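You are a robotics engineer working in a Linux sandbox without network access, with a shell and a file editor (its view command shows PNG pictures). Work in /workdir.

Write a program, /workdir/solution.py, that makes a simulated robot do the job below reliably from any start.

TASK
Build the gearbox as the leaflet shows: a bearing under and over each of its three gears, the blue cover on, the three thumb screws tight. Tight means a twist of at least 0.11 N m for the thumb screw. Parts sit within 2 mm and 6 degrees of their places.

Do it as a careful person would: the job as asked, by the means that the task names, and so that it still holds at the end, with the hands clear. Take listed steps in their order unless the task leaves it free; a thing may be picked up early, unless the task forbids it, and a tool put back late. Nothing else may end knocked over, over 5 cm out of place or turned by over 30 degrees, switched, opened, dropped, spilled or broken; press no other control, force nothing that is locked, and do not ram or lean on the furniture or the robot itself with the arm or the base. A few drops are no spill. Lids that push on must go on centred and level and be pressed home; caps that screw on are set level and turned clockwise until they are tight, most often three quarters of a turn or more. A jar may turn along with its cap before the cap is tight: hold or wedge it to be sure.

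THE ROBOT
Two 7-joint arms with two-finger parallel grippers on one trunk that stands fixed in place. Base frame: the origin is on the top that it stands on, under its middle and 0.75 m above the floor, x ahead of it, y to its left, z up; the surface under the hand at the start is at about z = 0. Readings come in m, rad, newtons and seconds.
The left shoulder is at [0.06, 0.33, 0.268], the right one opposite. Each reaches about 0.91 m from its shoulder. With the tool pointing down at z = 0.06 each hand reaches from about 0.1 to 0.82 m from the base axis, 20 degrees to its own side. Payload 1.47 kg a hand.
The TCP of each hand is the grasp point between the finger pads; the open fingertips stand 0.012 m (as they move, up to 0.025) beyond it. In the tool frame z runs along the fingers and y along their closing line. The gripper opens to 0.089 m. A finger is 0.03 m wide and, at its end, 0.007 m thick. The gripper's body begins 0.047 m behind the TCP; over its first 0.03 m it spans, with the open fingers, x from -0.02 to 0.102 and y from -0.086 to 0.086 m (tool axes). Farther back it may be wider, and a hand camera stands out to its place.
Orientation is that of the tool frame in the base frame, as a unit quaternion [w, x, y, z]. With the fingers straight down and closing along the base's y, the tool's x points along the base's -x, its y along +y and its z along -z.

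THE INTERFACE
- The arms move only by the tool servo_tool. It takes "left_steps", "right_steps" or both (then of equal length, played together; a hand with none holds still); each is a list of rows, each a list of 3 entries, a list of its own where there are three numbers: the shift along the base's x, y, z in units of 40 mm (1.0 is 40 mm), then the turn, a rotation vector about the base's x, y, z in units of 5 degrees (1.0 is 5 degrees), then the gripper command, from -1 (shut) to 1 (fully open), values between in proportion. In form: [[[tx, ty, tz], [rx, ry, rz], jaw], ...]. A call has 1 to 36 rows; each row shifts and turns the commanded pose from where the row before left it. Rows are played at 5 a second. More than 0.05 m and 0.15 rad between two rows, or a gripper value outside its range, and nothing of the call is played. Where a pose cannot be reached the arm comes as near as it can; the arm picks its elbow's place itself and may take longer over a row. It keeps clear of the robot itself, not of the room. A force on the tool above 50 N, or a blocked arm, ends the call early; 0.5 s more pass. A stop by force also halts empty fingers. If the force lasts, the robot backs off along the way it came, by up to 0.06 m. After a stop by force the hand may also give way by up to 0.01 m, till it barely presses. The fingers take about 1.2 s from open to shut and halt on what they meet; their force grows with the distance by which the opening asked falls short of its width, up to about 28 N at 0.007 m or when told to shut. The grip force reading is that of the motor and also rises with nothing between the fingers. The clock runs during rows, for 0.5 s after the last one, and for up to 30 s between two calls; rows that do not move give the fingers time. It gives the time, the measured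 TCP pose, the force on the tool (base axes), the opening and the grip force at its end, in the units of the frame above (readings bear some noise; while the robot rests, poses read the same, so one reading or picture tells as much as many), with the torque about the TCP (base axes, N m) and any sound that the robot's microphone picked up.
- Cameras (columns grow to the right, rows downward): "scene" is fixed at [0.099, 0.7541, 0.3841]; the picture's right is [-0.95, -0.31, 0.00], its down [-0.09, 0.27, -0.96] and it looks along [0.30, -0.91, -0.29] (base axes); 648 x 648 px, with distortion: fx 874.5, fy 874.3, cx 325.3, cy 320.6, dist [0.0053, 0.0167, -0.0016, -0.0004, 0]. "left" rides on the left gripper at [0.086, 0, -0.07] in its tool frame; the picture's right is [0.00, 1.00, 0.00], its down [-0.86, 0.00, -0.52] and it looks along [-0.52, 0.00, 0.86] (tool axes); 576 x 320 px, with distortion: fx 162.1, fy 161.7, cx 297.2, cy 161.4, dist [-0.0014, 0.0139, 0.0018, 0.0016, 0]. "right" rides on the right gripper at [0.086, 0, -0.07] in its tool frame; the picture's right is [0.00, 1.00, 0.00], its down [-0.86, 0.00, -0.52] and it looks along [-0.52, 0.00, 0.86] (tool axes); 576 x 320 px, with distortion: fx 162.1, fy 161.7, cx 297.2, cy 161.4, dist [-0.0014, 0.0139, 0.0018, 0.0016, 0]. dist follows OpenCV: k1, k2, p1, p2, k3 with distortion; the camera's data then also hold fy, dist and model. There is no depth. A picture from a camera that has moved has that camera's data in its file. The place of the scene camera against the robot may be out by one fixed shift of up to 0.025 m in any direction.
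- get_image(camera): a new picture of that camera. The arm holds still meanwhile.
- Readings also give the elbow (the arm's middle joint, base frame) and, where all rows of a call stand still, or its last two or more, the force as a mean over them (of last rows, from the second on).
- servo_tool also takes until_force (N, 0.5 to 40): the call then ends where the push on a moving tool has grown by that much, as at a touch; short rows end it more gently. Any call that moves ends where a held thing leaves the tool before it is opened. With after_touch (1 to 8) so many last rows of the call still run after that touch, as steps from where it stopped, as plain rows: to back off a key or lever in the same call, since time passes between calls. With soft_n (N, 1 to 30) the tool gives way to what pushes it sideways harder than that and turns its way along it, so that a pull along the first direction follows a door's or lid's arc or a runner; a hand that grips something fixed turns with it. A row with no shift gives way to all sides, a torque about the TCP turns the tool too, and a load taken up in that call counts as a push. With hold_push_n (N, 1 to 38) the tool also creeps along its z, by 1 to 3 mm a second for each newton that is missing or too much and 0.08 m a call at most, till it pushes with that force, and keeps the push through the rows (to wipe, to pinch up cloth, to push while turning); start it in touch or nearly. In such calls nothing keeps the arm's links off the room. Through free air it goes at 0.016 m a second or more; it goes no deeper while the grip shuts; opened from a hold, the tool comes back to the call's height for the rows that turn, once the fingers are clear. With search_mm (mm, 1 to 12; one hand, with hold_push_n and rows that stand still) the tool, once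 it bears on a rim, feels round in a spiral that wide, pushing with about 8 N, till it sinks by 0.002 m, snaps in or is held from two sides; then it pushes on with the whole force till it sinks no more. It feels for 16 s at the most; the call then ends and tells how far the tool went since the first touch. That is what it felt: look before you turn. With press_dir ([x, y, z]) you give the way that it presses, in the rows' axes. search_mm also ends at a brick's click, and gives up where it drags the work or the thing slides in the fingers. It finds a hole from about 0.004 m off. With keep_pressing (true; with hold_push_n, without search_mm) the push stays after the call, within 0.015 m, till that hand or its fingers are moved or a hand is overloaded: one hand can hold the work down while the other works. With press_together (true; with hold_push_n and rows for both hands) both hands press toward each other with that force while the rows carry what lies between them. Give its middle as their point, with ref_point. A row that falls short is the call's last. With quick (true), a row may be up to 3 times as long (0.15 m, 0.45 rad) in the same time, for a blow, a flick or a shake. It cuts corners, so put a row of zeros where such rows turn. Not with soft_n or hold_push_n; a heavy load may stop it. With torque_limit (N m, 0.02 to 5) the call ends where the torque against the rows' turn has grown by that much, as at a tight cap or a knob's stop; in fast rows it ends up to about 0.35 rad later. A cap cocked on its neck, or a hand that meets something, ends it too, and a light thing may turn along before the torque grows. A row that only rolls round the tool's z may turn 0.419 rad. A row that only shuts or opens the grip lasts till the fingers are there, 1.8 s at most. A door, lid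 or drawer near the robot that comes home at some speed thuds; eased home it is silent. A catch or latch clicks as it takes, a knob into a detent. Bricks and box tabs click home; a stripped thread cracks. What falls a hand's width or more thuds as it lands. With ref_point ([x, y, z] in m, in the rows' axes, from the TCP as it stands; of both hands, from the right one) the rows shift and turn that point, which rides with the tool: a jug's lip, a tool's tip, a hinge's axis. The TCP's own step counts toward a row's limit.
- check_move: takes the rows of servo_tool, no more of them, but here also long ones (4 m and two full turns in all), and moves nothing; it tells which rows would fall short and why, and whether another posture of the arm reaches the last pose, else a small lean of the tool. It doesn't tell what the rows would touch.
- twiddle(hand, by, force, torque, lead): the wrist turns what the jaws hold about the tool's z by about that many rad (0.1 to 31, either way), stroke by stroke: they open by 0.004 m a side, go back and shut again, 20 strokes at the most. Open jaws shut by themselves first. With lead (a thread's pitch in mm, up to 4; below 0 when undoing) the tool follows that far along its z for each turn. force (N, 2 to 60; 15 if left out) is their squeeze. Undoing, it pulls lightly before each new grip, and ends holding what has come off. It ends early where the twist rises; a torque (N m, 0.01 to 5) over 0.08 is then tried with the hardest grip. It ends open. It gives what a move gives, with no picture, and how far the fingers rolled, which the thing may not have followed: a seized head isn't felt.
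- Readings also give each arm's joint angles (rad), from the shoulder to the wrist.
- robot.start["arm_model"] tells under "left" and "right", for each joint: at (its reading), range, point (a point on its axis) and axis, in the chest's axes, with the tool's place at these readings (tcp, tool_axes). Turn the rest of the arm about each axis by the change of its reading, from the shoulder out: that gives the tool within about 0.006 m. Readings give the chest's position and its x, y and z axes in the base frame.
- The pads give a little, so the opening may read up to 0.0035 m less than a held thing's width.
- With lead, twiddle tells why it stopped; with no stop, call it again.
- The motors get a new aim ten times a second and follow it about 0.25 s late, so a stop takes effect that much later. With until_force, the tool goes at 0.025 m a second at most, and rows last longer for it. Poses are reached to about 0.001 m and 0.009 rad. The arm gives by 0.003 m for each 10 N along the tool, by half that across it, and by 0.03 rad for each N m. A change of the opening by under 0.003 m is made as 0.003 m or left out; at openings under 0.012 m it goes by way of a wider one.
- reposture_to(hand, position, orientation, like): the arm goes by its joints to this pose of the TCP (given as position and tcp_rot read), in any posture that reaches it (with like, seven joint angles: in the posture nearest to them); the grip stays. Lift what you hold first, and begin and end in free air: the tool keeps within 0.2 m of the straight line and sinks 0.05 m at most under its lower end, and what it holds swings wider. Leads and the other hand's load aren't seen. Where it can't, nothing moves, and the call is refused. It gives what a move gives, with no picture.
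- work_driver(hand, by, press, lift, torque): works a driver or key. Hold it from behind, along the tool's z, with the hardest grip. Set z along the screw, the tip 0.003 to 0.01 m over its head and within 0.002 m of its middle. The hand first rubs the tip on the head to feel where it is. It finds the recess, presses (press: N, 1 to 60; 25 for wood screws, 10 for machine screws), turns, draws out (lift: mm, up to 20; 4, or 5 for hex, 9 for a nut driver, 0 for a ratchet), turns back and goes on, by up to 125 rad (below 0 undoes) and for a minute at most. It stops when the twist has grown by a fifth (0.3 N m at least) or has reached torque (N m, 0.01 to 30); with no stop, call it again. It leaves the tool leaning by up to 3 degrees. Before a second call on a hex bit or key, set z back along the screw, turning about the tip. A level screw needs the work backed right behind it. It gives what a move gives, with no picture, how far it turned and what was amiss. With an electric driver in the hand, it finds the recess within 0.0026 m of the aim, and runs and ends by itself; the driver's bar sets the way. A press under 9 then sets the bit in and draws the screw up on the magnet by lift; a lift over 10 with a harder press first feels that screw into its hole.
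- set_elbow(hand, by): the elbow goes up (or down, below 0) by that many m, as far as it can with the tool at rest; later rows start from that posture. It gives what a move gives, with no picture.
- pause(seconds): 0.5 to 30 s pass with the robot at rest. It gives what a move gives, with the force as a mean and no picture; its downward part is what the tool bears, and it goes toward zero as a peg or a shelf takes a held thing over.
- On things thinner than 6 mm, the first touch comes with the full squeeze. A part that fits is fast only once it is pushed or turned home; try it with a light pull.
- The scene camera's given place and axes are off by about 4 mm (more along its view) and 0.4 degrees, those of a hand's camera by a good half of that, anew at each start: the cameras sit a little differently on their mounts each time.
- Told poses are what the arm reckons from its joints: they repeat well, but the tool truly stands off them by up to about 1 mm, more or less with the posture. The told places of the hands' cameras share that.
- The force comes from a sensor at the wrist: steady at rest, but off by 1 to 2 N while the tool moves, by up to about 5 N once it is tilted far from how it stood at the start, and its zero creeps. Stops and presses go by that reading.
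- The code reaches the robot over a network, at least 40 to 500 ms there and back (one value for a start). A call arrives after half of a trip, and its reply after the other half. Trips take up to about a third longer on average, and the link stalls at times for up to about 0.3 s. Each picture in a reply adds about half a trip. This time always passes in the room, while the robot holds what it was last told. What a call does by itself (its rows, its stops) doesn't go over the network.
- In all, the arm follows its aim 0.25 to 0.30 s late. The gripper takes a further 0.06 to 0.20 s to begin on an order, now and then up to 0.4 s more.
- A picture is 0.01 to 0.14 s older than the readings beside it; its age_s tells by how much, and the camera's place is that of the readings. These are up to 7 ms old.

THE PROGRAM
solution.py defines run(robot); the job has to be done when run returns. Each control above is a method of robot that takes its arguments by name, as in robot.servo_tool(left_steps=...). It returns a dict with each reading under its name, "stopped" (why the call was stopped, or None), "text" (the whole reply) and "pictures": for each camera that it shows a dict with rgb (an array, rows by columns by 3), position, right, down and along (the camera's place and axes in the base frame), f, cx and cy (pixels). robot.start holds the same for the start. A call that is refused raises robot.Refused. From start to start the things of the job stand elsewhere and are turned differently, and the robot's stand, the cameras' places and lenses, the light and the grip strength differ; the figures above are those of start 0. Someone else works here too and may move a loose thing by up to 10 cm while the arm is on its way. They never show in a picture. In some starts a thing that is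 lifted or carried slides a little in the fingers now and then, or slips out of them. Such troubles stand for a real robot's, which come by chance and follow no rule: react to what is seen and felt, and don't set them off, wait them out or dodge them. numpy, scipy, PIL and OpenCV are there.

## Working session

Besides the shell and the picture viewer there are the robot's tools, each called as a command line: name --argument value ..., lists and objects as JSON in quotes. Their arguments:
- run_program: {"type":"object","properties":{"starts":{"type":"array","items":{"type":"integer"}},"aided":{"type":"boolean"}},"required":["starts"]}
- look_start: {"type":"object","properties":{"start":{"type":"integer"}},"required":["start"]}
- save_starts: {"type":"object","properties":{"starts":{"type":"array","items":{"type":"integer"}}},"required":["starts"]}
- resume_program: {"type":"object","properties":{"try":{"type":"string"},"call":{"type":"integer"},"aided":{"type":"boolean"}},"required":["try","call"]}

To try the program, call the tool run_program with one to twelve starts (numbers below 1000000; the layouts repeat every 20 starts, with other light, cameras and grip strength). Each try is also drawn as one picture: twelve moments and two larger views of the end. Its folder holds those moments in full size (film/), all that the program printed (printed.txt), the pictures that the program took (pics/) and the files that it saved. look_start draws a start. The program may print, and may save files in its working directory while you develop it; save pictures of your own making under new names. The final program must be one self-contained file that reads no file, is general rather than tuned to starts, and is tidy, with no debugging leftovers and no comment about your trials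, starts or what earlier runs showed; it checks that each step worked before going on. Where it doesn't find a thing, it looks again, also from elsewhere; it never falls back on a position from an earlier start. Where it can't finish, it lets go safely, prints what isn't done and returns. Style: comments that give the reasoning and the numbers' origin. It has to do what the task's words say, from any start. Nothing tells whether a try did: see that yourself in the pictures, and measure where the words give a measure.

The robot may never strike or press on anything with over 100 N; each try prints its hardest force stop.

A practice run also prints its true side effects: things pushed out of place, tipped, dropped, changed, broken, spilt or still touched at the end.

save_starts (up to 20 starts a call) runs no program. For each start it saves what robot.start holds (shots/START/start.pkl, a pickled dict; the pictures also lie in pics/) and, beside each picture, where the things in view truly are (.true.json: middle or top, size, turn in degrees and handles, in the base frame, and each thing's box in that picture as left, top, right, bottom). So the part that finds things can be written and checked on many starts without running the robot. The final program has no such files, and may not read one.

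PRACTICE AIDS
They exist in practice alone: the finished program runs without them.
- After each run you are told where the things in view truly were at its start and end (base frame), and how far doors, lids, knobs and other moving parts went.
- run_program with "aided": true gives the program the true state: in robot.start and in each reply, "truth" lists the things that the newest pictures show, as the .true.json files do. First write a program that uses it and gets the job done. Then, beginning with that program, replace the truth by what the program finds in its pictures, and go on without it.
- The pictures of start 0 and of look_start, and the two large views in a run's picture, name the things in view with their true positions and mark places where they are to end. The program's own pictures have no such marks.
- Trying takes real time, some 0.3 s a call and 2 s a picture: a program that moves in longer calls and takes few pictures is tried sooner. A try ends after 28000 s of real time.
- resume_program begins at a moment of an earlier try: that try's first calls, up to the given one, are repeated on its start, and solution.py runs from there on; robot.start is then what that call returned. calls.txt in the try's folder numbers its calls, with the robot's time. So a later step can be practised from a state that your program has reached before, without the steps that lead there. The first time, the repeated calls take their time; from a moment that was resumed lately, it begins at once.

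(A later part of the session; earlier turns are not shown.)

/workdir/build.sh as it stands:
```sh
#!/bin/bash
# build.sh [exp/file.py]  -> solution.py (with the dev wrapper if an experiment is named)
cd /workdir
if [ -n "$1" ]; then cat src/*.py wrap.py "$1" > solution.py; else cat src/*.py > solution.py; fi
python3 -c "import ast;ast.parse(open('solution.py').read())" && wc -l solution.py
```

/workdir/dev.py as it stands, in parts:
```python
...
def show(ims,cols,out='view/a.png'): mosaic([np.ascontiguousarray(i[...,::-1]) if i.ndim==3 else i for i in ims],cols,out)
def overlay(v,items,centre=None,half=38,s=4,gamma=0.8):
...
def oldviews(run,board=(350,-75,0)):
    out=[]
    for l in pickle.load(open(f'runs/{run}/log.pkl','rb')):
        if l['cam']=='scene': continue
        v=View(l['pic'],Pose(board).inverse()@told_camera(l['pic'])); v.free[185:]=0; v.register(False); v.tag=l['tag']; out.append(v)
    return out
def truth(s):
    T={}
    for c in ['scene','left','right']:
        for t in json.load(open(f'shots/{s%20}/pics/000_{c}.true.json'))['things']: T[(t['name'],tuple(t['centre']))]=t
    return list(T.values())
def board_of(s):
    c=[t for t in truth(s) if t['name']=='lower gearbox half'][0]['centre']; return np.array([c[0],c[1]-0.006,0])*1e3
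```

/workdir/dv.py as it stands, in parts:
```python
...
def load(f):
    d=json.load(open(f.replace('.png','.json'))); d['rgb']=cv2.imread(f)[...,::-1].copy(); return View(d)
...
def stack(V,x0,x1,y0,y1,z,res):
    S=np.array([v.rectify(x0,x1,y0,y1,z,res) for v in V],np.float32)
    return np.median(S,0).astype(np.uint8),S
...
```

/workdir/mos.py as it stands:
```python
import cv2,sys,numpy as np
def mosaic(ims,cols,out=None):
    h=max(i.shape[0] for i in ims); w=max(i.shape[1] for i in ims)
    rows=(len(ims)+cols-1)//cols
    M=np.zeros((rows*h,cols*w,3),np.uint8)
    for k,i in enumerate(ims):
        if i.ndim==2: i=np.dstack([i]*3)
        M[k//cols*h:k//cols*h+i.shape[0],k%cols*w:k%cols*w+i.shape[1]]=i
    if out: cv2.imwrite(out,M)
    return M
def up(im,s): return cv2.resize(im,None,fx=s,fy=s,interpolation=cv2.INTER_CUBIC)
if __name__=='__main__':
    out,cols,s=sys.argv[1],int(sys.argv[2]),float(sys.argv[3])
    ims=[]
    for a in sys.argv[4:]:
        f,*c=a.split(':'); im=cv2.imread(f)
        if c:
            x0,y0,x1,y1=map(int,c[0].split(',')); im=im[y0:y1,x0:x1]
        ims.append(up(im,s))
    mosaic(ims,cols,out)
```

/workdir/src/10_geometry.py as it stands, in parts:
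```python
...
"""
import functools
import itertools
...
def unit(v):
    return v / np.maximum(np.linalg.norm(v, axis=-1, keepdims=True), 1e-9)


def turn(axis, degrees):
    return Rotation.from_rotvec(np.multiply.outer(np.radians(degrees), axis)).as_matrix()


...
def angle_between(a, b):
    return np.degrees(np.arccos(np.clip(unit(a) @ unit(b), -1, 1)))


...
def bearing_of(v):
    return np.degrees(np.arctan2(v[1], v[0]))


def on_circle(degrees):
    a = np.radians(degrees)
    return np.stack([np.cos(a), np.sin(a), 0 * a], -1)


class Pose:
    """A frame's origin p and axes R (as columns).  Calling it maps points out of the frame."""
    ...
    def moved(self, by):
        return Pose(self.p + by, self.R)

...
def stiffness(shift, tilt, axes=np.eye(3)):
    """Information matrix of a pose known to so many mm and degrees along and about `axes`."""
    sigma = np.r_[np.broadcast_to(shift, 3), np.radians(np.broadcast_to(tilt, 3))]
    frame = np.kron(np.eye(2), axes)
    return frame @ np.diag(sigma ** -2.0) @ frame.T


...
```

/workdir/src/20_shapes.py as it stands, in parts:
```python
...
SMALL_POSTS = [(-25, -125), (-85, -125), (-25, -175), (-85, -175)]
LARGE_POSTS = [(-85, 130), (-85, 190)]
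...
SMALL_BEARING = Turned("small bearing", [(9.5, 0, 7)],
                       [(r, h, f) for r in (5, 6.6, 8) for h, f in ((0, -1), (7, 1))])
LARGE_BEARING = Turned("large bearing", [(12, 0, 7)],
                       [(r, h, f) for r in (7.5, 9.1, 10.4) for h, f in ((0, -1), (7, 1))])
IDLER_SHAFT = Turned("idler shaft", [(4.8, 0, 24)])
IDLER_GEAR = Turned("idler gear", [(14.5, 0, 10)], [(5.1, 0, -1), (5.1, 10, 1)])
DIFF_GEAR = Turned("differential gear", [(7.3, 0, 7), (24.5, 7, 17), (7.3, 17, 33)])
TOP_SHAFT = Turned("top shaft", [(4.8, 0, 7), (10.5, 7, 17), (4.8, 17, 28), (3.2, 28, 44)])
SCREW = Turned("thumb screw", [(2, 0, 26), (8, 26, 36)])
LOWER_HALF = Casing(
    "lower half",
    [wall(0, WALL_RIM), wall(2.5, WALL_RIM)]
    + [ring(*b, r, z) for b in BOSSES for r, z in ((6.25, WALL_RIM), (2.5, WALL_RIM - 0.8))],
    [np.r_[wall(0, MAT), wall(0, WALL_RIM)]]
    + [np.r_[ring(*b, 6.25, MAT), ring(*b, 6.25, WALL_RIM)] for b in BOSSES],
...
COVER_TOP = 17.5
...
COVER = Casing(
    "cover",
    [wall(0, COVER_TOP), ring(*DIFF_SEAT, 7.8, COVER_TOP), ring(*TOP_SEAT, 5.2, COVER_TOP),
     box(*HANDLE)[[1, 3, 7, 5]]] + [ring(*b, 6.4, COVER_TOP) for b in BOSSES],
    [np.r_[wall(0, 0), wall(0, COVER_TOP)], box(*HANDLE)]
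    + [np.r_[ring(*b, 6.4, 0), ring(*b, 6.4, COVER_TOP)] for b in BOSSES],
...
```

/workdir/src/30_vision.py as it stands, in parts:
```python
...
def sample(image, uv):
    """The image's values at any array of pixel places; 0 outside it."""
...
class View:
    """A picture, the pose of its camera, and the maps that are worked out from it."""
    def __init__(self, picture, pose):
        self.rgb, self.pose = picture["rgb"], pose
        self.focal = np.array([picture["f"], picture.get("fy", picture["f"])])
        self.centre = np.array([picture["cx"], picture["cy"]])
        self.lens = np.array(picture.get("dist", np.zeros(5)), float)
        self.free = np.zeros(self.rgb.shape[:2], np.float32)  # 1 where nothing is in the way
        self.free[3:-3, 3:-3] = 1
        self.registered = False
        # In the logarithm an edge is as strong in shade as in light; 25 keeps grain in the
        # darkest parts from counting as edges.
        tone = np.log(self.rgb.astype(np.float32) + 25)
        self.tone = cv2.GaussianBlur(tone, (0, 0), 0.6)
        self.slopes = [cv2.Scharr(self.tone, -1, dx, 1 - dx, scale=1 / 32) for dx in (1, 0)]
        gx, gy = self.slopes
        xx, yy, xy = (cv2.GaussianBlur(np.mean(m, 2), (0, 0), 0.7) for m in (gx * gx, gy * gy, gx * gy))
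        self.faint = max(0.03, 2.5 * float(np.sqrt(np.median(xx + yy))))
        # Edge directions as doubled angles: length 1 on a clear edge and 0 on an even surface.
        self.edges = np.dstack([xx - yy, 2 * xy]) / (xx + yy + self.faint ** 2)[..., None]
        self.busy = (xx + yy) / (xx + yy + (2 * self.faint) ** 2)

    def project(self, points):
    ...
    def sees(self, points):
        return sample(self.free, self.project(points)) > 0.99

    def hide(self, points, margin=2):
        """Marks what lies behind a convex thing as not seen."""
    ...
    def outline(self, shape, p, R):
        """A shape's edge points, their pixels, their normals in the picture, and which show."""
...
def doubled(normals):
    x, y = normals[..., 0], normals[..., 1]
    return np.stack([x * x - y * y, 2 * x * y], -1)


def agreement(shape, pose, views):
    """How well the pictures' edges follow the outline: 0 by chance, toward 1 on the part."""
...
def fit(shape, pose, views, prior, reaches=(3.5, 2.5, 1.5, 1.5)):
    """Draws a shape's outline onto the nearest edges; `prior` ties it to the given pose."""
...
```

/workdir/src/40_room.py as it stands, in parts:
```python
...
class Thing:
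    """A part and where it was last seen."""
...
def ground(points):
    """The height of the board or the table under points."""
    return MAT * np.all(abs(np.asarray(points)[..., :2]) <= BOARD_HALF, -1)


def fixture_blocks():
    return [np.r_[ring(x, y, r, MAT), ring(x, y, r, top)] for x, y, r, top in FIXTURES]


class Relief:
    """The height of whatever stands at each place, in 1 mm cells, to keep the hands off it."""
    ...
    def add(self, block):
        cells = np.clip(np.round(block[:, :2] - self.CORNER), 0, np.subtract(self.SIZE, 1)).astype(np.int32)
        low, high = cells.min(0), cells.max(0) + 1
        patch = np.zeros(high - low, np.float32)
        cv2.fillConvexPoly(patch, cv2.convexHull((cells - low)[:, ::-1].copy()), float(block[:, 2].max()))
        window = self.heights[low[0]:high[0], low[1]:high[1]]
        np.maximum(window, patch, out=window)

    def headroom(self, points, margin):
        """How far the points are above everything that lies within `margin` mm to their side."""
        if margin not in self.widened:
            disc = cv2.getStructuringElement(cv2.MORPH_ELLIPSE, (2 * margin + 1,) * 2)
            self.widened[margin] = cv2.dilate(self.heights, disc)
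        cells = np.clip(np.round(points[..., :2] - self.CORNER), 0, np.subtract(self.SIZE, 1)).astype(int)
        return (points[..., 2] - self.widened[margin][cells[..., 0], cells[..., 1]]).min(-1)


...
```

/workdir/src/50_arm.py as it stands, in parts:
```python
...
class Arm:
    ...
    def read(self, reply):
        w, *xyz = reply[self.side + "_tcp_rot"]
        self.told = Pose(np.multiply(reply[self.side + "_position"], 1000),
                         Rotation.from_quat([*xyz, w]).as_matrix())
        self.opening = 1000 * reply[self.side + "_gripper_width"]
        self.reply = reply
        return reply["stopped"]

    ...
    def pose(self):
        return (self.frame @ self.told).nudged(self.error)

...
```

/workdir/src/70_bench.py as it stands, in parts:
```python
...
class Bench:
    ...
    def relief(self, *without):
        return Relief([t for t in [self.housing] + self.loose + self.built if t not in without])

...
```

run_program --starts '[0,1]'

```text
start 0: the program ran to its end; ended at 145 s after 79 calls; force stops 0; side effects: none; picture: runs/009_start0/film.png
truly, at the start (base frame, m): large bearing middle [0.265, 0.055, 0.028], turned -90.0 degrees; large bearing middle [0.265, 0.115, 0.028], turned -90.0 degrees; small bearing middle [0.265, -0.2, 0.028], turned -90.0 degrees; small bearing middle [0.265, -0.25, 0.028], turned -90.0 degrees; small bearing middle [0.325, -0.2, 0.028], turned -90.0 degrees; small bearing middle [0.325, -0.25, 0.028], turned -90.0 degrees; differential gear middle [0.188, -0.126, 0.018], turned 156.0 degrees; idler shaft middle [0.446, 0.173, 0.028], turned 145.0 degrees; idler gear middle [0.176, 0.089, 0.005], turned -77.0 degrees; top shaft middle [0.258, 0.207, 0.022], turned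 -151.0 degrees; gearbox cover middle [0.423, -0.217, 0.032], turned -5.0 degrees; thumb screw middle [0.302, 0.134, 0.024], turned -113.0 degrees; thumb screw middle [0.461, 0.137, 0.024], turned -77.0 degrees; thumb screw middle [0.465, 0.049, 0.024], turned 23.0 degrees; lower gearbox half middle [0.35, -0.069, 0.023], turned -90.0 degrees; gearbox leaflet middle [0.617, -0.064, 0.133], turned -90.0 degrees
truly, at the end (base frame, m): large bearing middle [0.265, 0.055, 0.028], turned -90.0 degrees; large bearing middle [0.265, 0.115, 0.028], turned -90.0 degrees; small bearing middle [0.265, -0.2, 0.028], turned -90.0 degrees; small bearing middle [0.265, -0.25, 0.028], turned -90.0 degrees; small bearing middle [0.325, -0.2, 0.028], turned -90.0 degrees; small bearing middle [0.325, -0.25, 0.028], turned -90.0 degrees; differential gear middle [0.188, -0.126, 0.018], turned 156.0 degrees; idler shaft middle [0.446, 0.173, 0.028], turned 145.0 degrees; idler gear middle [0.176, 0.089, 0.005], turned -77.0 degrees; top shaft middle [0.258, 0.207, 0.022], turned -151.0 degrees; gearbox cover middle [0.423, -0.217, 0.032], turned -5.0 degrees; thumb screw middle [0.302, 0.134, 0.024], turned -113.0 degrees; thumb screw middle [0.461, 0.137, 0.024], turned -77.0 degrees; thumb screw middle [0.465, 0.049, 0.024], turned 23.0 degrees; gear grease tub middle [0.61, -0.62, 0.015], turned -85.0 degrees
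#4 t15 board [349. -70.   0.] 0.0
   #19 servo_tool: stopped in row 11 (right hand): TOUCH
#20 t43 right mount [-0.89  0.59  0.17 -0.04 -0.01  0.  ] frame [349.77 -74.63   0.23] -0.08 housing [ 0.01 -0.05 -0.  ]
#40 t71 reg [1, 1, 1, 1, 1, 1, 1, 1, 1, 1] max step 1.0 elbow [0.137, -0.1301, 0.4751]
   #56 servo_tool: stopped in row 9 (left hand): TOUCH
#57 t108 left mount [-2.32  2.22 -0.62  0.1  -0.3   0.  ] frame [350.   -74.9   -0.65] -0.03 housing [-0.    0.08 -0.  ]
#77 t136 reg [0, 1, 1, 1, 1, 1, 1, 1, 1, 1] max step 0.6 elbow [0.187, 0.137, 0.456]
calls 79 sim 144.9 wall 97 cpu 7 {'servo_tool': 76, 'get_image': 15}

start 1: the program ran to its end; ended at 135 s after 75 calls; force stops 0; side effects: none; picture: runs/009_start1/film.png
truly, at the start (base frame, m): large bearing middle [0.265, 0.205, 0.028], turned -90.0 degrees; large bearing middle [0.265, 0.265, 0.028], turned -90.0 degrees; small bearing middle [0.265, -0.05, 0.028], turned -90.0 degrees; small bearing middle [0.265, -0.1, 0.028], turned -90.0 degrees; small bearing middle [0.325, -0.05, 0.028], turned -90.0 degrees; small bearing middle [0.325, -0.1, 0.028], turned -90.0 degrees; differential gear middle [0.268, 0.328, 0.033], turned -26.0 degrees; idler shaft middle [0.217, 0.066, 0.028], turned -162.0 degrees; idler gear middle [0.218, 0.19, 0.021], turned -121.0 degrees; top shaft middle [0.351, 0.358, 0.022], turned -177.0 degrees; gearbox cover middle [0.422, -0.089, 0.032], turned -90.0 degrees; thumb screw middle [0.132, 0.257, 0.008], turned 55.0 degrees; thumb screw middle [0.452, 0.273, 0.024], turned 69.0 degrees; thumb screw middle [0.457, 0.195, 0.024], turned -135.0 degrees; lower gearbox half middle [0.35, 0.081, 0.023], turned -90.0 degrees; gearbox parts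 board middle [0.35, 0.075, 0.015], turned -90.0 degrees
truly, at the end (base frame, m): large bearing middle [0.265, 0.205, 0.028], turned -90.0 degrees; large bearing middle [0.265, 0.265, 0.028], turned -90.0 degrees; small bearing middle [0.265, -0.05, 0.028], turned -90.0 degrees; small bearing middle [0.265, -0.1, 0.028], turned -90.0 degrees; small bearing middle [0.325, -0.05, 0.028], turned -90.0 degrees; small bearing middle [0.325, -0.1, 0.028], turned -90.0 degrees; differential gear middle [0.268, 0.328, 0.033], turned -26.0 degrees; idler shaft middle [0.217, 0.066, 0.028], turned -162.0 degrees; idler gear middle [0.218, 0.19, 0.021], turned -121.0 degrees; top shaft middle [0.351, 0.358, 0.022], turned -177.0 degrees; gearbox cover middle [0.422, -0.089, 0.032], turned -90.0 degrees; thumb screw middle [0.132, 0.257, 0.008], turned 55.0 degrees; thumb screw middle [0.453, 0.273, 0.024], turned -5.0 degrees; thumb screw middle [0.457, 0.195, 0.024], turned 153.0 degrees; copper grease tub middle [0.595, -0.535, 0.015], turned -100.0 degrees; gear grease tub middle [0.61, -0.47, 0.015], turned -85.0 degrees
#3 t9 board [346.  79.   0.] 0.0
   #16 servo_tool: stopped in row 6 (right hand): TOUCH
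#17 t35 right mount [ 2.53  1.01 -4.56  0.02 -0.17 -0.  ] frame [349.83  75.05  -4.44] 0.10 housing [-0.01  0.1  -0.  ]
#37 t62 reg [1, 1, 1, 1, 1, 1, 1, 1, 1, 1] max step 1.4 elbow [0.1581, -0.1337, 0.4701]
   #52 servo_tool: stopped in row 11 (left hand): TOUCH
#53 t98 left mount [-0.84 -0.02  0.75  0.21 -0.16  0.  ] frame [349.59  74.99   0.66] 0.06 housing [-0.02  0.1  -0.  ]
#73 t125 reg [1, 1, 1, 1, 1, 1, 1, 1, 1, 1] max step 0.9 elbow [0.1738, 0.1348, 0.4619]
calls 75 sim 134.4 wall 91 cpu 7 {'servo_tool': 69, 'get_image': 16}
```

```bash
cd /workdir; cat >> dev.py <<'E'
def logged(run,tag=None,calls=None):
    out=[]
    for d in pickle.load(open(f'runs/{run}/log.pkl','rb'))['views']:
        if tag and d['tag']!=tag: continue
        if calls is not None and d['call'] not in calls: continue
        f=glob.glob(f"runs/{run}/pics/*{d['call']:03d}_{d['side']}.png")
        v=View(dict(rgb=cv2.imread(f[0])[...,::-1].copy(),f=d['focal'][0],fy=d['focal'][1],cx=d['centre'][0],cy=d['centre'][1],dist=d['lens']),Pose(d['p'],d['R']))
        v.free=(cv2.imdecode(np.frombuffer(d['free'],np.uint8),0)/255).astype(np.float32)
        v.registered,v.call,v.side,v.opening,v.tag=d['reg'],d['call'],d['side'],d['opening'],d['tag']; v.before=Pose(d['p0'],d['R0']); v.mount=Pose(d['mp'],d['mR'])
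        out.append(v)
    return out
E
ls runs/009_start1/pics | head -12; cat > /tmp/a.py <<'E'
exec(open('dev.py').read())
V=logged('009_start1','survey')
show([cv2.resize((v.rgb*(0.5+0.5*v.free[...,None])).astype(np.uint8),None,fx=.7,fy=.7,interpolation=cv2.INTER_AREA) for v in V],4)
E
python3 /tmp/a.py
```

```text
000_left.json
000_left.png
000_right.json
000_right.png
000_scene.json
000_scene.png
004_right.json
004_right.png
006_right.json
006_right.png
009_right.json
009_right.pngTraceback (most recent call last):
  File "/tmp/a.py", line 2, in <module>
    V=logged('009_start1','survey')
  File "<string>", line 34, in logged
IndexError: list index out of range
```

View /workdir/view/a.png

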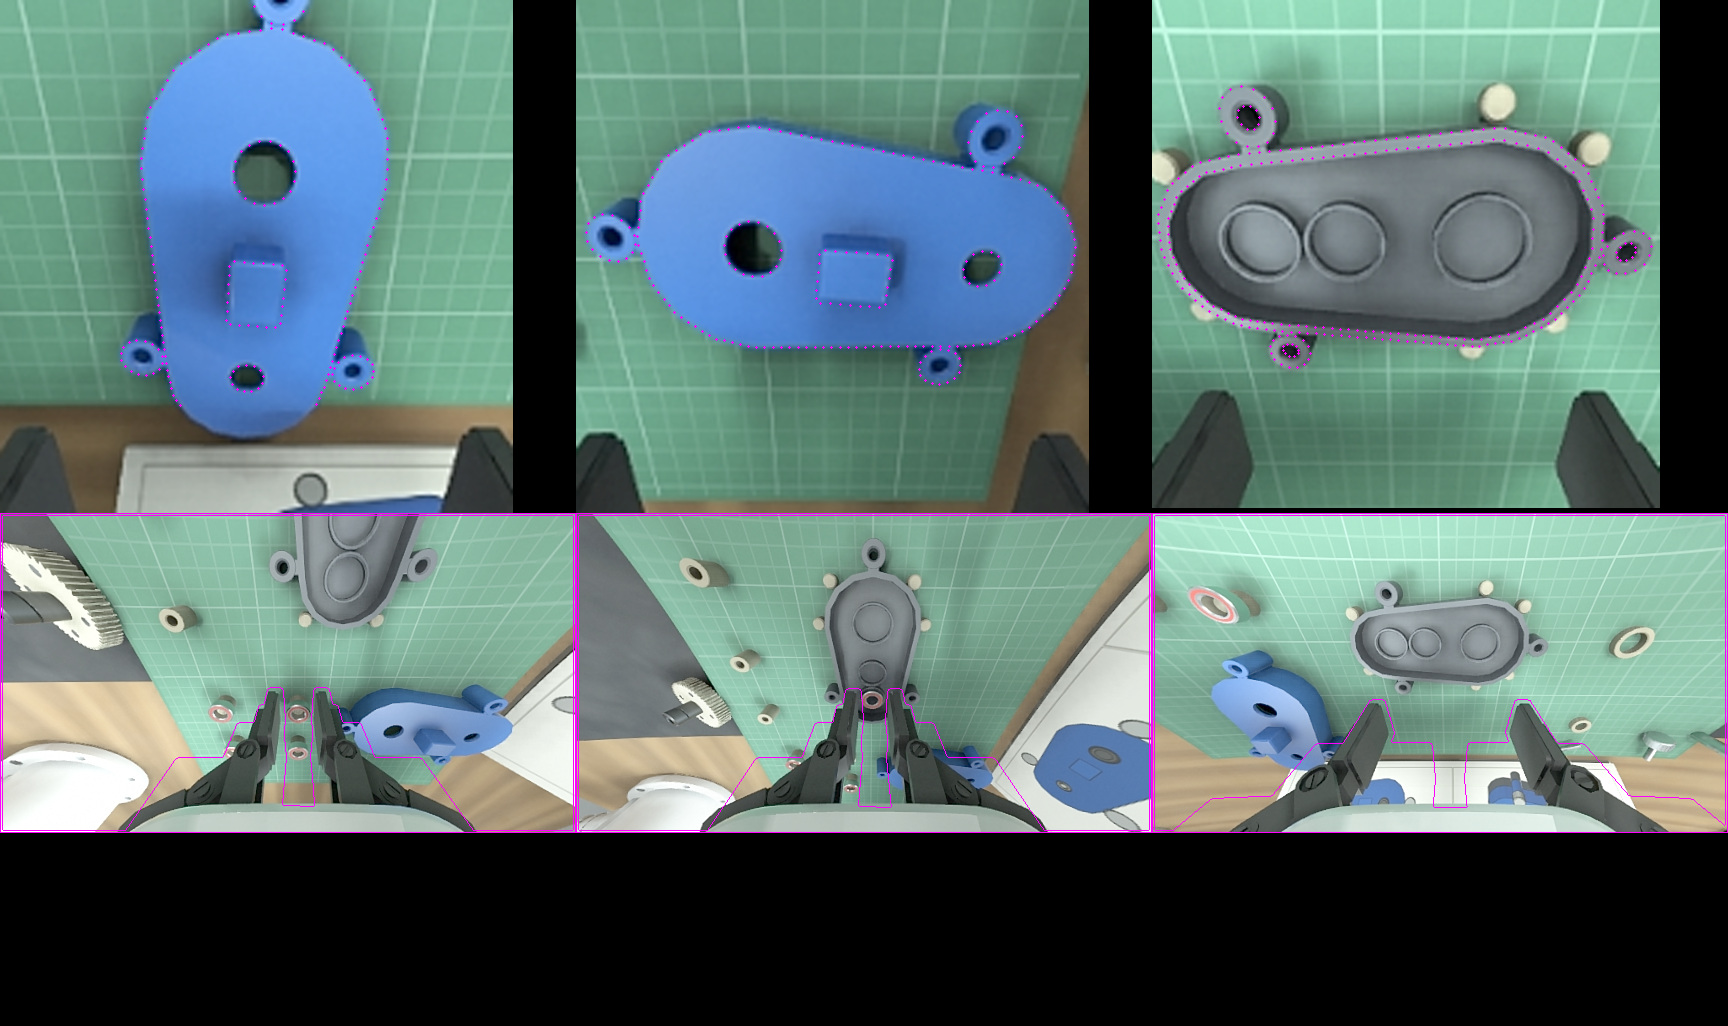

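```bash
cd /workdir; sed -i "s/{d\['call'\]:03d}/{d['call']+1:03d}/" dev.py; sed -i '1a import os\nif os.path.exists("/workdir/view/a.png"): os.remove("/workdir/view/a.png")' dev.py; python3 /tmp/a.py
```

```text
Traceback (most recent call last):
  File "/tmp/a.py", line 2, in <module>
    V=logged('009_start1','survey')
  File "<string>", line 36, in logged
IndexError: list index out of range
```

View /workdir/view/a.png

```text
The path /workdir/view/a.png does not exist. Please provide a valid path.
```

```bash
cd /workdir; ls runs/009_start1/pics | grep png | tr '\n' ' '; python3 -c "
import pickle;print([d['call'] for d in pickle.load(open('runs/009_start1/log.pkl','rb'))['views']])"; grep -n get_image runs/009_start1/calls.txt | head -4
```

```text
000_left.png 000_right.png 000_scene.png 004_right.png 006_right.png 009_right.png 011_right.png 014_right.png 018_right.png 024_right.png 026_right.png 028_right.png 031_right.png 033_right.png 036_right.png 038_right.png 040_right.png 043_right.png 045_right.png 050_left.png 053_left.png 055_left.png 058_left.png 061_left.png 068_left.png 070_left.png 072_left.png 075_left.png 077_left.png 080_left.png 082_left.png 084_left.png 086_left.png 089_left.png [3, 5, 7, 9, 11, 14, 19, 21, 23, 25, 27, 29, 31, 33, 35, 37, 41, 43, 45, 47, 50, 55, 57, 59, 61, 63, 65, 67, 69, 71, 73]
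3:3 9.3 s get_image
5:5 12.8 s get_image
7:7 16.8 s get_image
9:9 20.8 s get_image
```

```bash
cd /workdir; python3 - <<'E'
s=open('dev.py').read()
i=s.index('def logged(')
s=s[:i]+'''def logged(run,tag=None,calls=None):
    out=[]; D=pickle.load(open(f'runs/{run}/log.pkl','rb'))['views']
    F=sorted([f for f in glob.glob(f"runs/{run}/pics/*.png") if '/000_' not in f],key=lambda f:int(os.path.basename(f).split('_')[0]))[-len(D):]
    assert len(F)==len(D),(len(F),len(D))
    for d,f in zip(D,F):
        if tag and d['tag']!=tag: continue
        if calls is not None and d['call'] not in calls: continue
        v=View(dict(rgb=cv2.imread(f)[...,::-1].copy(),f=d['focal'][0],fy=d['focal'][1],cx=d['centre'][0],cy=d['centre'][1],dist=d['lens']),Pose(d['p'],d['R']))
        v.free=(cv2.imdecode(np.frombuffer(d['free'],np.uint8),0)/255).astype(np.float32)
        v.registered,v.call,v.side,v.opening,v.tag=d['reg'],d['call'],d['side'],d['opening'],d['tag']; v.before=Pose(d['p0'],d['R0']); v.mount=Pose(d['mp'],d['mR'])
        out.append(v)
    return out
'''
open('dev.py','w').write(s)
E
python3 /tmp/a.py
```

```text
(no output)
```

View /workdir/view/a.png

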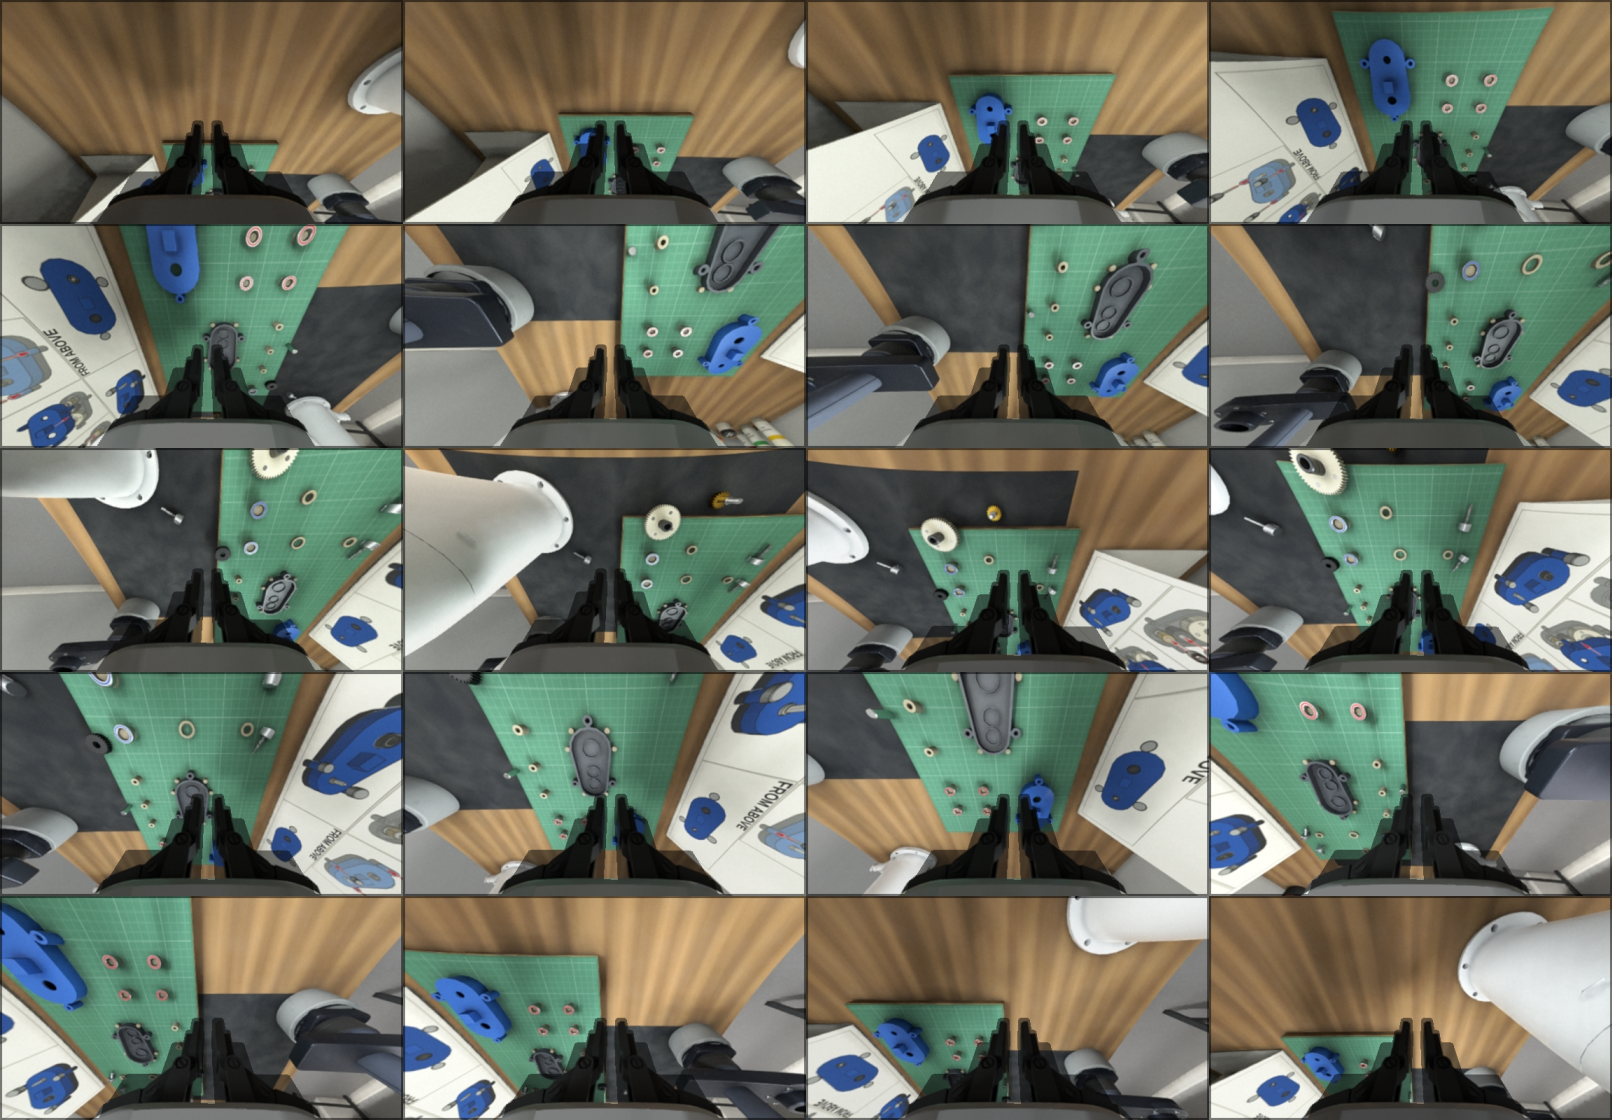

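```bash
cd /workdir; cat > src/60_finding.py <<'E'

# ---------------------------------------------------------------------- finding the parts

def without(views, blocks):
    """Copies of the views in which the given convex blocks are blanked out."""
    copies = [copy.copy(view) for view in views]
    for view in copies:
        view.free = view.free.copy()
        for block in blocks:
            view.hide(block, 1)
    return copies


def nearest_views(views, point, count):
    showing = [view for view in views if view.sees(point + 10 * np.r_[np.eye(3), -np.eye(3)]).mean() > 0.4]
    return sorted(showing, key=lambda view: np.linalg.norm(view.pose.p - point))[:count]


def table_cells(height):
    """The bench top between the robot and the leaflet in 2 mm cells, `height` above it."""
    cells = np.stack(np.broadcast_arrays(np.arange(-300.0, 158, 2)[:, None], np.arange(-470.0, 420, 2), 0), -1)
    cells[..., 2] = ground(cells) + height
    return cells


def consensus(views, maps, cells):
    """For each cell the lower median of the maps' values, over the near views that show it."""
    values = []
    for view, image in zip(views, maps):
        uv = view.project(cells)
        shown = (sample(view.free, uv) > 0.99) & (np.linalg.norm(cells - view.pose.p, axis=-1) < 340)
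        values.append(np.where(shown, sample(image, uv), np.inf))
    values = np.sort(values, 0)
    count = np.isfinite(values).sum(0)
    return np.where(count > 1, np.take_along_axis(values, np.maximum(count - 1, 0)[None] // 2, 0)[0], 0)


def corners(view):
    """High where edges run in several directions, as on a part; low on grain and on long edges."""
    gx, gy = (g * view.free[..., None] for g in view.slopes)
    xx, yy, xy = (cv2.GaussianBlur(np.mean(m, 2), (0, 0), 3.5) for m in (gx * gx, gy * gy, gx * gy))
    return np.sqrt(np.maximum((xx + yy) / 2 - np.hypot((xx - yy) / 2, xy), 0))


def spots(views):
    """Places at which something stands out in most pictures, the clearest first."""
    cells = table_cells(8)
    strength = cv2.GaussianBlur(consensus(views, map(corners, views), cells).astype(np.float32), (0, 0), 1.5)
    peaks = (strength == ndimage.maximum_filter(strength, 11)) & (strength > 0.012)
    order = np.argsort(-strength[peaks])
    return cells[peaks][order], strength[peaks][order]
E
sed -i 's/^import functools/import copy\nimport functools/' src/10_geometry.py
cat > /tmp/a.py <<'E'
exec(open('dev.py').read())
ims=[]
for s in (0,1):
    V=logged(f'009_start{s}','survey'); B=board_of(s)
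    known=fixture_blocks()+LOWER_HALF.blocks+[b+(*p,24) for p in SMALL_POSTS for b in SMALL_BEARING.blocks]+[b+(*p,24) for p in LARGE_POSTS for b in LARGE_BEARING.blocks]
    t=time.time(); W=without(V,known); cells=table_cells(8); m=consensus(W,map(corners,W),cells); P,S=spots(W); print(time.time()-t,len(P))
    im=cv2.applyColorMap(np.clip(m/0.06*255,0,255).astype(np.uint8),cv2.COLORMAP_VIRIDIS)[...,::-1]; im=cv2.resize(im,None,fx=2,fy=2,interpolation=0)
    for p in P: cv2.circle(im,(int(p[1]+470),int(p[0]+300)),2,(255,0,0),-1)
    for t in truth(s):
        c=np.array(t['centre'])*1e3-B
        if any(k in t['name'] for k in ('gear ','shaft','screw','l gear','r gear')) and 'half' not in t['name']:
            d=np.linalg.norm(P[:,:2]-c[:2],axis=1); print(t['name'],d.min().round(1),d.argmin(),S[d.argmin()].round(3))
            cv2.circle(im,(int(c[1]+470),int(c[0]+300)),20,(255,255,255),1)
    ims.append(im)
show(ims,1)
E
python3 /tmp/a.py
```

```text
0.7668173313140869 75
differential gear 13.9 2 0.104
idler shaft 8.2 17 0.048
idler gear 2.0 6 0.093
top shaft 6.3 1 0.109
thumb screw 10.0 10 0.074
thumb screw 10.8 12 0.073
thumb screw 9.4 5 0.095
0.7265467643737793 70
differential gear 3.0 15 0.053
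idler shaft 1.4 13 0.056
idler gear 1.0 1 0.1
top shaft 5.1 6 0.078
thumb screw 5.7 2 0.09
thumb screw 12.2 11 0.066
thumb screw 7.8 4 0.08
```

View /workdir/view/a.png

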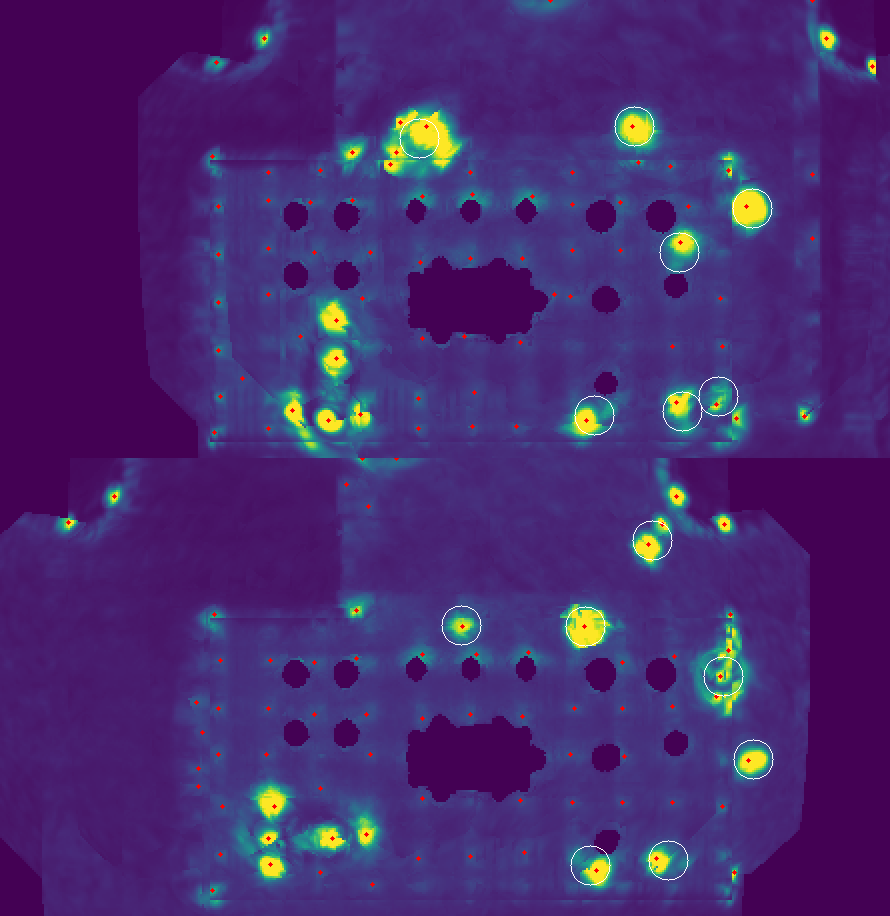

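```bash
cd /workdir; python3 - <<'E'
s=open('src/40_room.py').read()
s=s.replace('''        cells = np.clip(np.round(points[..., :2] - self.CORNER), 0, np.subtract(self.SIZE, 1)).astype(int)
        return (points[..., 2] - self.widened[margin][cells[..., 0], cells[..., 1]]).min(-1)
''','''        cells = np.round(points[..., 1::-1] - self.CORNER[::-1])
        return (points[..., 2] - sample(self.widened[margin], cells)).min(-1)
''')
open('src/40_room.py','w').write(s)
E
cat >> src/60_finding.py <<'E'


def leanings(tilts):
    """Rotations that tip the z axis by each of the tilts, toward bearings about 15 degrees apart."""
    return np.array([turn(on_circle(heading), tilt) for tilt in tilts
                     for heading in np.linspace(0, 360, max(1, round(24 * np.sin(np.radians(tilt)))), endpoint=False)])


def search(shape, spot, turns, views, relief, span, keep=3):
    """Rests the shape in each turn at each place near the spot; gives the best few poses."""
    ticks = np.arange(-span, span + 1, 2.0)
    places = np.array([(spot[0] + x, spot[1] + y, 0) for x in ticks for y in ticks if np.hypot(x, y) <= span + 1])
    skin = (shape.skin[::len(shape.skin) // 80 + 1] - shape.middle) @ turns.transpose(0, 2, 1)
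    middles = places - Z * relief.headroom(places[:, None] + skin[:, None], 0)[..., None]
    centred = middles[:, len(places) // 2]
    total, count = 0, 30
    for view in views:
        # So near the spot, moving the shape only shifts its outline in the picture.
        _, uv, normals, seen = view.outline(shape, centred - turns @ shape.middle, turns)
        shown = np.argsort(~seen, 1, kind="stable")[:, :seen.sum(1).max(), None]
        weights = np.take_along_axis(doubled(normals) * seen[..., None], shown, 1).astype(np.float32)
        shifts = view.project(middles) - view.project(centred)[:, None]
        probes = np.take_along_axis(uv, shown, 1).astype(np.float32)[:, None] + shifts.astype(np.float32)[:, :, None]
        edges = sample(view.soft_edges * view.free[..., None], probes)
        total = total + (edges.reshape(*edges.shape[:2], -1) @ weights.reshape(len(turns), -1, 1))[..., 0]
        count = count + seen.sum(1, keepdims=True)
    score = total / count
    best = score.argmax(1)
    return [Pose(middles[i, best[i]] - turns[i] @ shape.middle, turns[i]) for i in np.argsort(-score.max(1))[:keep]]


def refine(shape, pose, views):
    """Fits the pose freely.  If the part then stands or lies flat on the ground, its height and
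    tilt are known exactly, and the rest is fitted again with that."""
    pose = fit(shape, pose, views, stiffness(4, 10))
    tilt, floor = angle_between(pose.axis, Z), ground(pose(shape.middle))
    rest = 90 * round(tilt / 90)
    flat = pose @ Pose(shape.middle)
    flat.R = turn(unit(np.cross(Z, pose.axis)), rest - tilt) @ flat.R
    flat = flat @ Pose(-shape.middle)
    sunk = floor - flat(shape.skin)[:, 2].min()
    if abs(rest - tilt) < 8 and abs(sunk) < 3:
        flat = fit(shape, flat.moved(Z * sunk), views, stiffness((3, 3, 0.01), (0.01, 0.01, 8)), (2.5, 1.5, 1.5))
        if agreement(shape, flat, views) > 0.88 * agreement(shape, pose, views):
            pose = flat
    return Thing(shape, pose, agreement(shape, pose, views))


def find_cover(views, relief):
    """The cover is the one large blue thing; its long axis leaves two ways round to try."""
    cells = table_cells(COVER_TOP)
    blue = [(np.minimum(v.tone[..., 2] - v.tone[..., 0] - 0.2, v.tone[..., 2] - v.tone[..., 1]) > 0.12).astype(np.float32)
            for v in views]
    labels, count = ndimage.label(consensus(views, blue, cells) > 0.5)
    sizes = np.bincount(labels.ravel(), minlength=2)[1:]
    if sizes.max() < 500:  # a third of its top
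        return None
    patch = cells[labels == 1 + sizes.argmax()]
    spot = patch.mean(0)
    heading = bearing_of(np.linalg.svd(patch[:, :2] - spot[:2], full_matrices=False)[2][0])
    spins = turn(Z, heading + np.add.outer((-90, 90), (-8, -4, 0, 4, 8)).ravel())
    near = nearest_views(views, spot, 6)
    turns = (leanings((0, 10, 20, 30))[:, None] @ spins).reshape(-1, 3, 3)
    return max((refine(COVER, pose, near) for pose in search(COVER, spot, turns, near, relief, 10, 5)),
               key=lambda thing: thing.score)
E
python3 - <<'E'
s=open('/workdir/src/30_vision.py').read()
s=s.replace("        self.busy = (xx + yy) / (xx + yy + (2 * self.faint) ** 2)\n","        self.soft_edges = cv2.GaussianBlur(self.edges, (0, 0), 0.8)\n")
open('/workdir/src/30_vision.py','w').write(s)
E
cat > /tmp/a.py <<'E'
exec(open('dev.py').read())
SH={'differential gear':DIFF_GEAR,'idler shaft':IDLER_SHAFT,'idler gear':IDLER_GEAR,'top shaft':TOP_SHAFT,'thumb screw':SCREW}
ims=[]
for s in (0,1):
    V=logged(f'009_start{s}','survey'); B=board_of(s); rel=Relief([Thing(LOWER_HALF,Pose())])
    known=fixture_blocks()+LOWER_HALF.blocks+[b+(*p,24) for p in SMALL_POSTS for b in SMALL_BEARING.blocks]+[b+(*p,24) for p in LARGE_POSTS for b in LARGE_BEARING.blocks]
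    t=time.time(); c=find_cover(V,rel); print('cover',c.pose((0,6,16))+B,bearing_of(-c.pose.R[:,1]),c.score,time.time()-t)
    W=without(V,known+[c.pose(b) for b in COVER.blocks]); P,S=spots(W)
    turns=leanings((0,20,40,70,90,110,180))
    for p,st in list(zip(P,S))[:18]:
        near=nearest_views(W,p,6); t=time.time()
        if len(near)<2: continue
        res=[max((refine(sh,q,near) for q in search(sh,p,turns,near,rel,16 if sh in (DIFF_GEAR,SCREW) else 10)),key=lambda t:t.score) for sh in SH.values()]
        T=min(truth(s),key=lambda t:np.linalg.norm(np.array(t['centre'])*1e3-B-p)); c=np.array(T['centre'])*1e3-B
        name=T['name'] if np.linalg.norm(c-p)<25 else '-'
        r=[r for r in res if r.shape is SH.get(name)]
        print('%.3f %-18s'%(st,name),len(near),np.array([r.score for r in res]),*( (r[0].middle-c,round(angle_between(r[0].pose.axis,Z)),T['tilt']) if r else ()),'%.1fs'%(time.time()-t))
        if r and s==1: ims+=[overlay(v,[(r[0].shape,r[0].pose)],half=24,s=4) for v in near[:3]]
show(ims,9)
E
python3 /tmp/a.py
```

```text
cover [ 422.93 -217.45   32.  ] -4.773204179729339 0.7088547450523773 0.8940203189849854
0.109 top shaft          6 [0.19 0.27 0.38 0.57 0.3 ] [ 0.09 -0.08 -0.  ] 0 0 1.2s
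0.104 differential gear  6 [0.73 0.3  0.29 0.25 0.31] [-0.61  0.16 -0.55] 20 21 1.2s
0.095 thumb screw        6 [0.22 0.35 0.24 0.21 0.4 ] [ 0.4   0.83 -0.07] 90 90 1.3s
0.093 idler gear         6 [0.23 0.31 0.59 0.32 0.16] [-0.49 -0.11  0.  ] 180 0 1.3s
0.090 -                  5 [0.2  0.31 0.27 0.15 0.31] 1.0s
0.074 thumb screw        6 [0.13 0.32 0.2  0.17 0.38] [ 0.3  -0.38 -0.07] 90 90 1.2s
0.073 -                  3 [0.23 0.29 0.33 0.23 0.28] 0.7s
0.073 thumb screw        6 [0.24 0.36 0.19 0.19 0.48] [ 0.35  0.38 -0.07] 90 90 1.2s
0.064 -                  6 [0.63 0.2  0.17 0.16 0.29] 1.2s
0.060 -                  6 [0.48 0.35 0.33 0.2  0.24] 1.2s
0.059 -                  6 [0.14 0.23 0.19 0.17 0.2 ] 1.2s
0.058 -                  6 [0.23 0.3  0.18 0.16 0.2 ] 1.2s
0.048 idler shaft        6 [0.17 0.65 0.24 0.23 0.26] [-0.16 -0.15 -0.  ] 0 0 1.3s
0.048 -                  6 [0.14 0.26 0.21 0.2  0.25] 1.2s
0.045 -                  4 [0.2  0.31 0.22 0.19 0.27] 0.9s
0.044 -                  6 [0.26 0.27 0.24 0.17 0.23] 1.3s
0.041 -                  6 [0.25 0.22 0.24 0.13 0.22] 1.3s
0.029 -                  2 [0.23 0.31 0.31 0.25 0.26] 0.6s
cover [422.01 -88.98  32.  ] -90.04669870247497 0.7055508265756163 1.0155682563781738
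0.100 idler gear         6 [0.17 0.28 0.66 0.28 0.23] [0.06 0.23 0.  ] 180 0 1.2s
0.090 thumb screw        6 [0.2  0.4  0.28 0.29 0.5 ] [-0.86 -0.24 -0.05] 90 90 1.2s
0.080 thumb screw        6 [0.26 0.31 0.25 0.18 0.43] [ 0.09 -0.54 -0.02] 90 90 1.2s
0.078 top shaft          2 [0.36 0.41 0.52 0.62 0.38] [-0.29 -0.32 -0.  ] 0 0 0.6s
0.077 -                  6 [0.16 0.22 0.21 0.18 0.23] 1.2s
0.073 -                  3 [0.28 0.3  0.33 0.23 0.26] 0.7s
0.066 thumb screw        6 [0.13 0.37 0.3  0.2  0.39] [ 1.61  0.29 -0.07] 90 90 1.3s
0.062 thumb screw        5 [0.17 0.31 0.15 0.12 0.48] [-0.73 -0.24  0.  ] 90 90 1.1s
0.056 idler shaft        6 [0.26 0.53 0.27 0.2  0.24] [ 0.03  0.09 -0.  ] 0 0 1.3s
0.053 -                  5 [0.21 0.27 0.25 0.19 0.28] 1.1s
0.053 differential gear  4 [0.76 0.42 0.3  0.31 0.43] [ 0.47 -0.58 -0.5 ] 0 0 0.9s
0.052 -                  3 [0.23 0.41 0.34 0.23 0.29] 0.7s
0.052 -                  3 [0.27 0.25 0.24 0.2  0.43] 0.7s
0.052 differential gear  4 [0.76 0.31 0.27 0.18 0.37] [ 0.5 -0.6 -0.5] 0 0 0.9s
0.046 -                  6 [0.25 0.35 0.34 0.2  0.21] 1.2s
0.036 -                  3 [0.29 0.36 0.4  0.25 0.31] 0.7s
0.032 -                  6 [0.14 0.26 0.17 0.12 0.17] 1.2s
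0.032 -                  6 [0.22 0.3  0.2  0.16 0.23] 1.2s
```

```bash
cd /workdir; cat > /tmp/a.py <<'E'
exec(open('dev.py').read())
V=oldviews('005_start0'); B=board_of(0); rel=Relief([])
turns=leanings((0,20,40,70,90,110))
ims=[]
for tag,sh,c in (('screw',SCREW,(302,134,24)),('top',TOP_SHAFT,(258,207,22)),('idler',IDLER_GEAR,(176,89,5))):
    W=[v for v in V if v.tag==tag]
    for v in W: v.free[3:-3,3:-3]=1; v.free[195:]=0
    r=max((refine(sh,q,W) for q in search(sh,np.array(c)-B,turns,W,rel,6)),key=lambda t:t.score); print(tag,r.middle+B,r.score)
    for v in W[:4]:
        ims.append(overlay(v,[(sh,r.pose)],half=32,s=6))
show(ims,4)
E
python3 /tmp/a.py
```

```text
screw [304.1  136.08  23.93] 0.35858646350867907
top [257.21 207.07  22.  ] 0.41331952662588634
idler [175.88  88.93   5.  ] 0.22228021389147887
```

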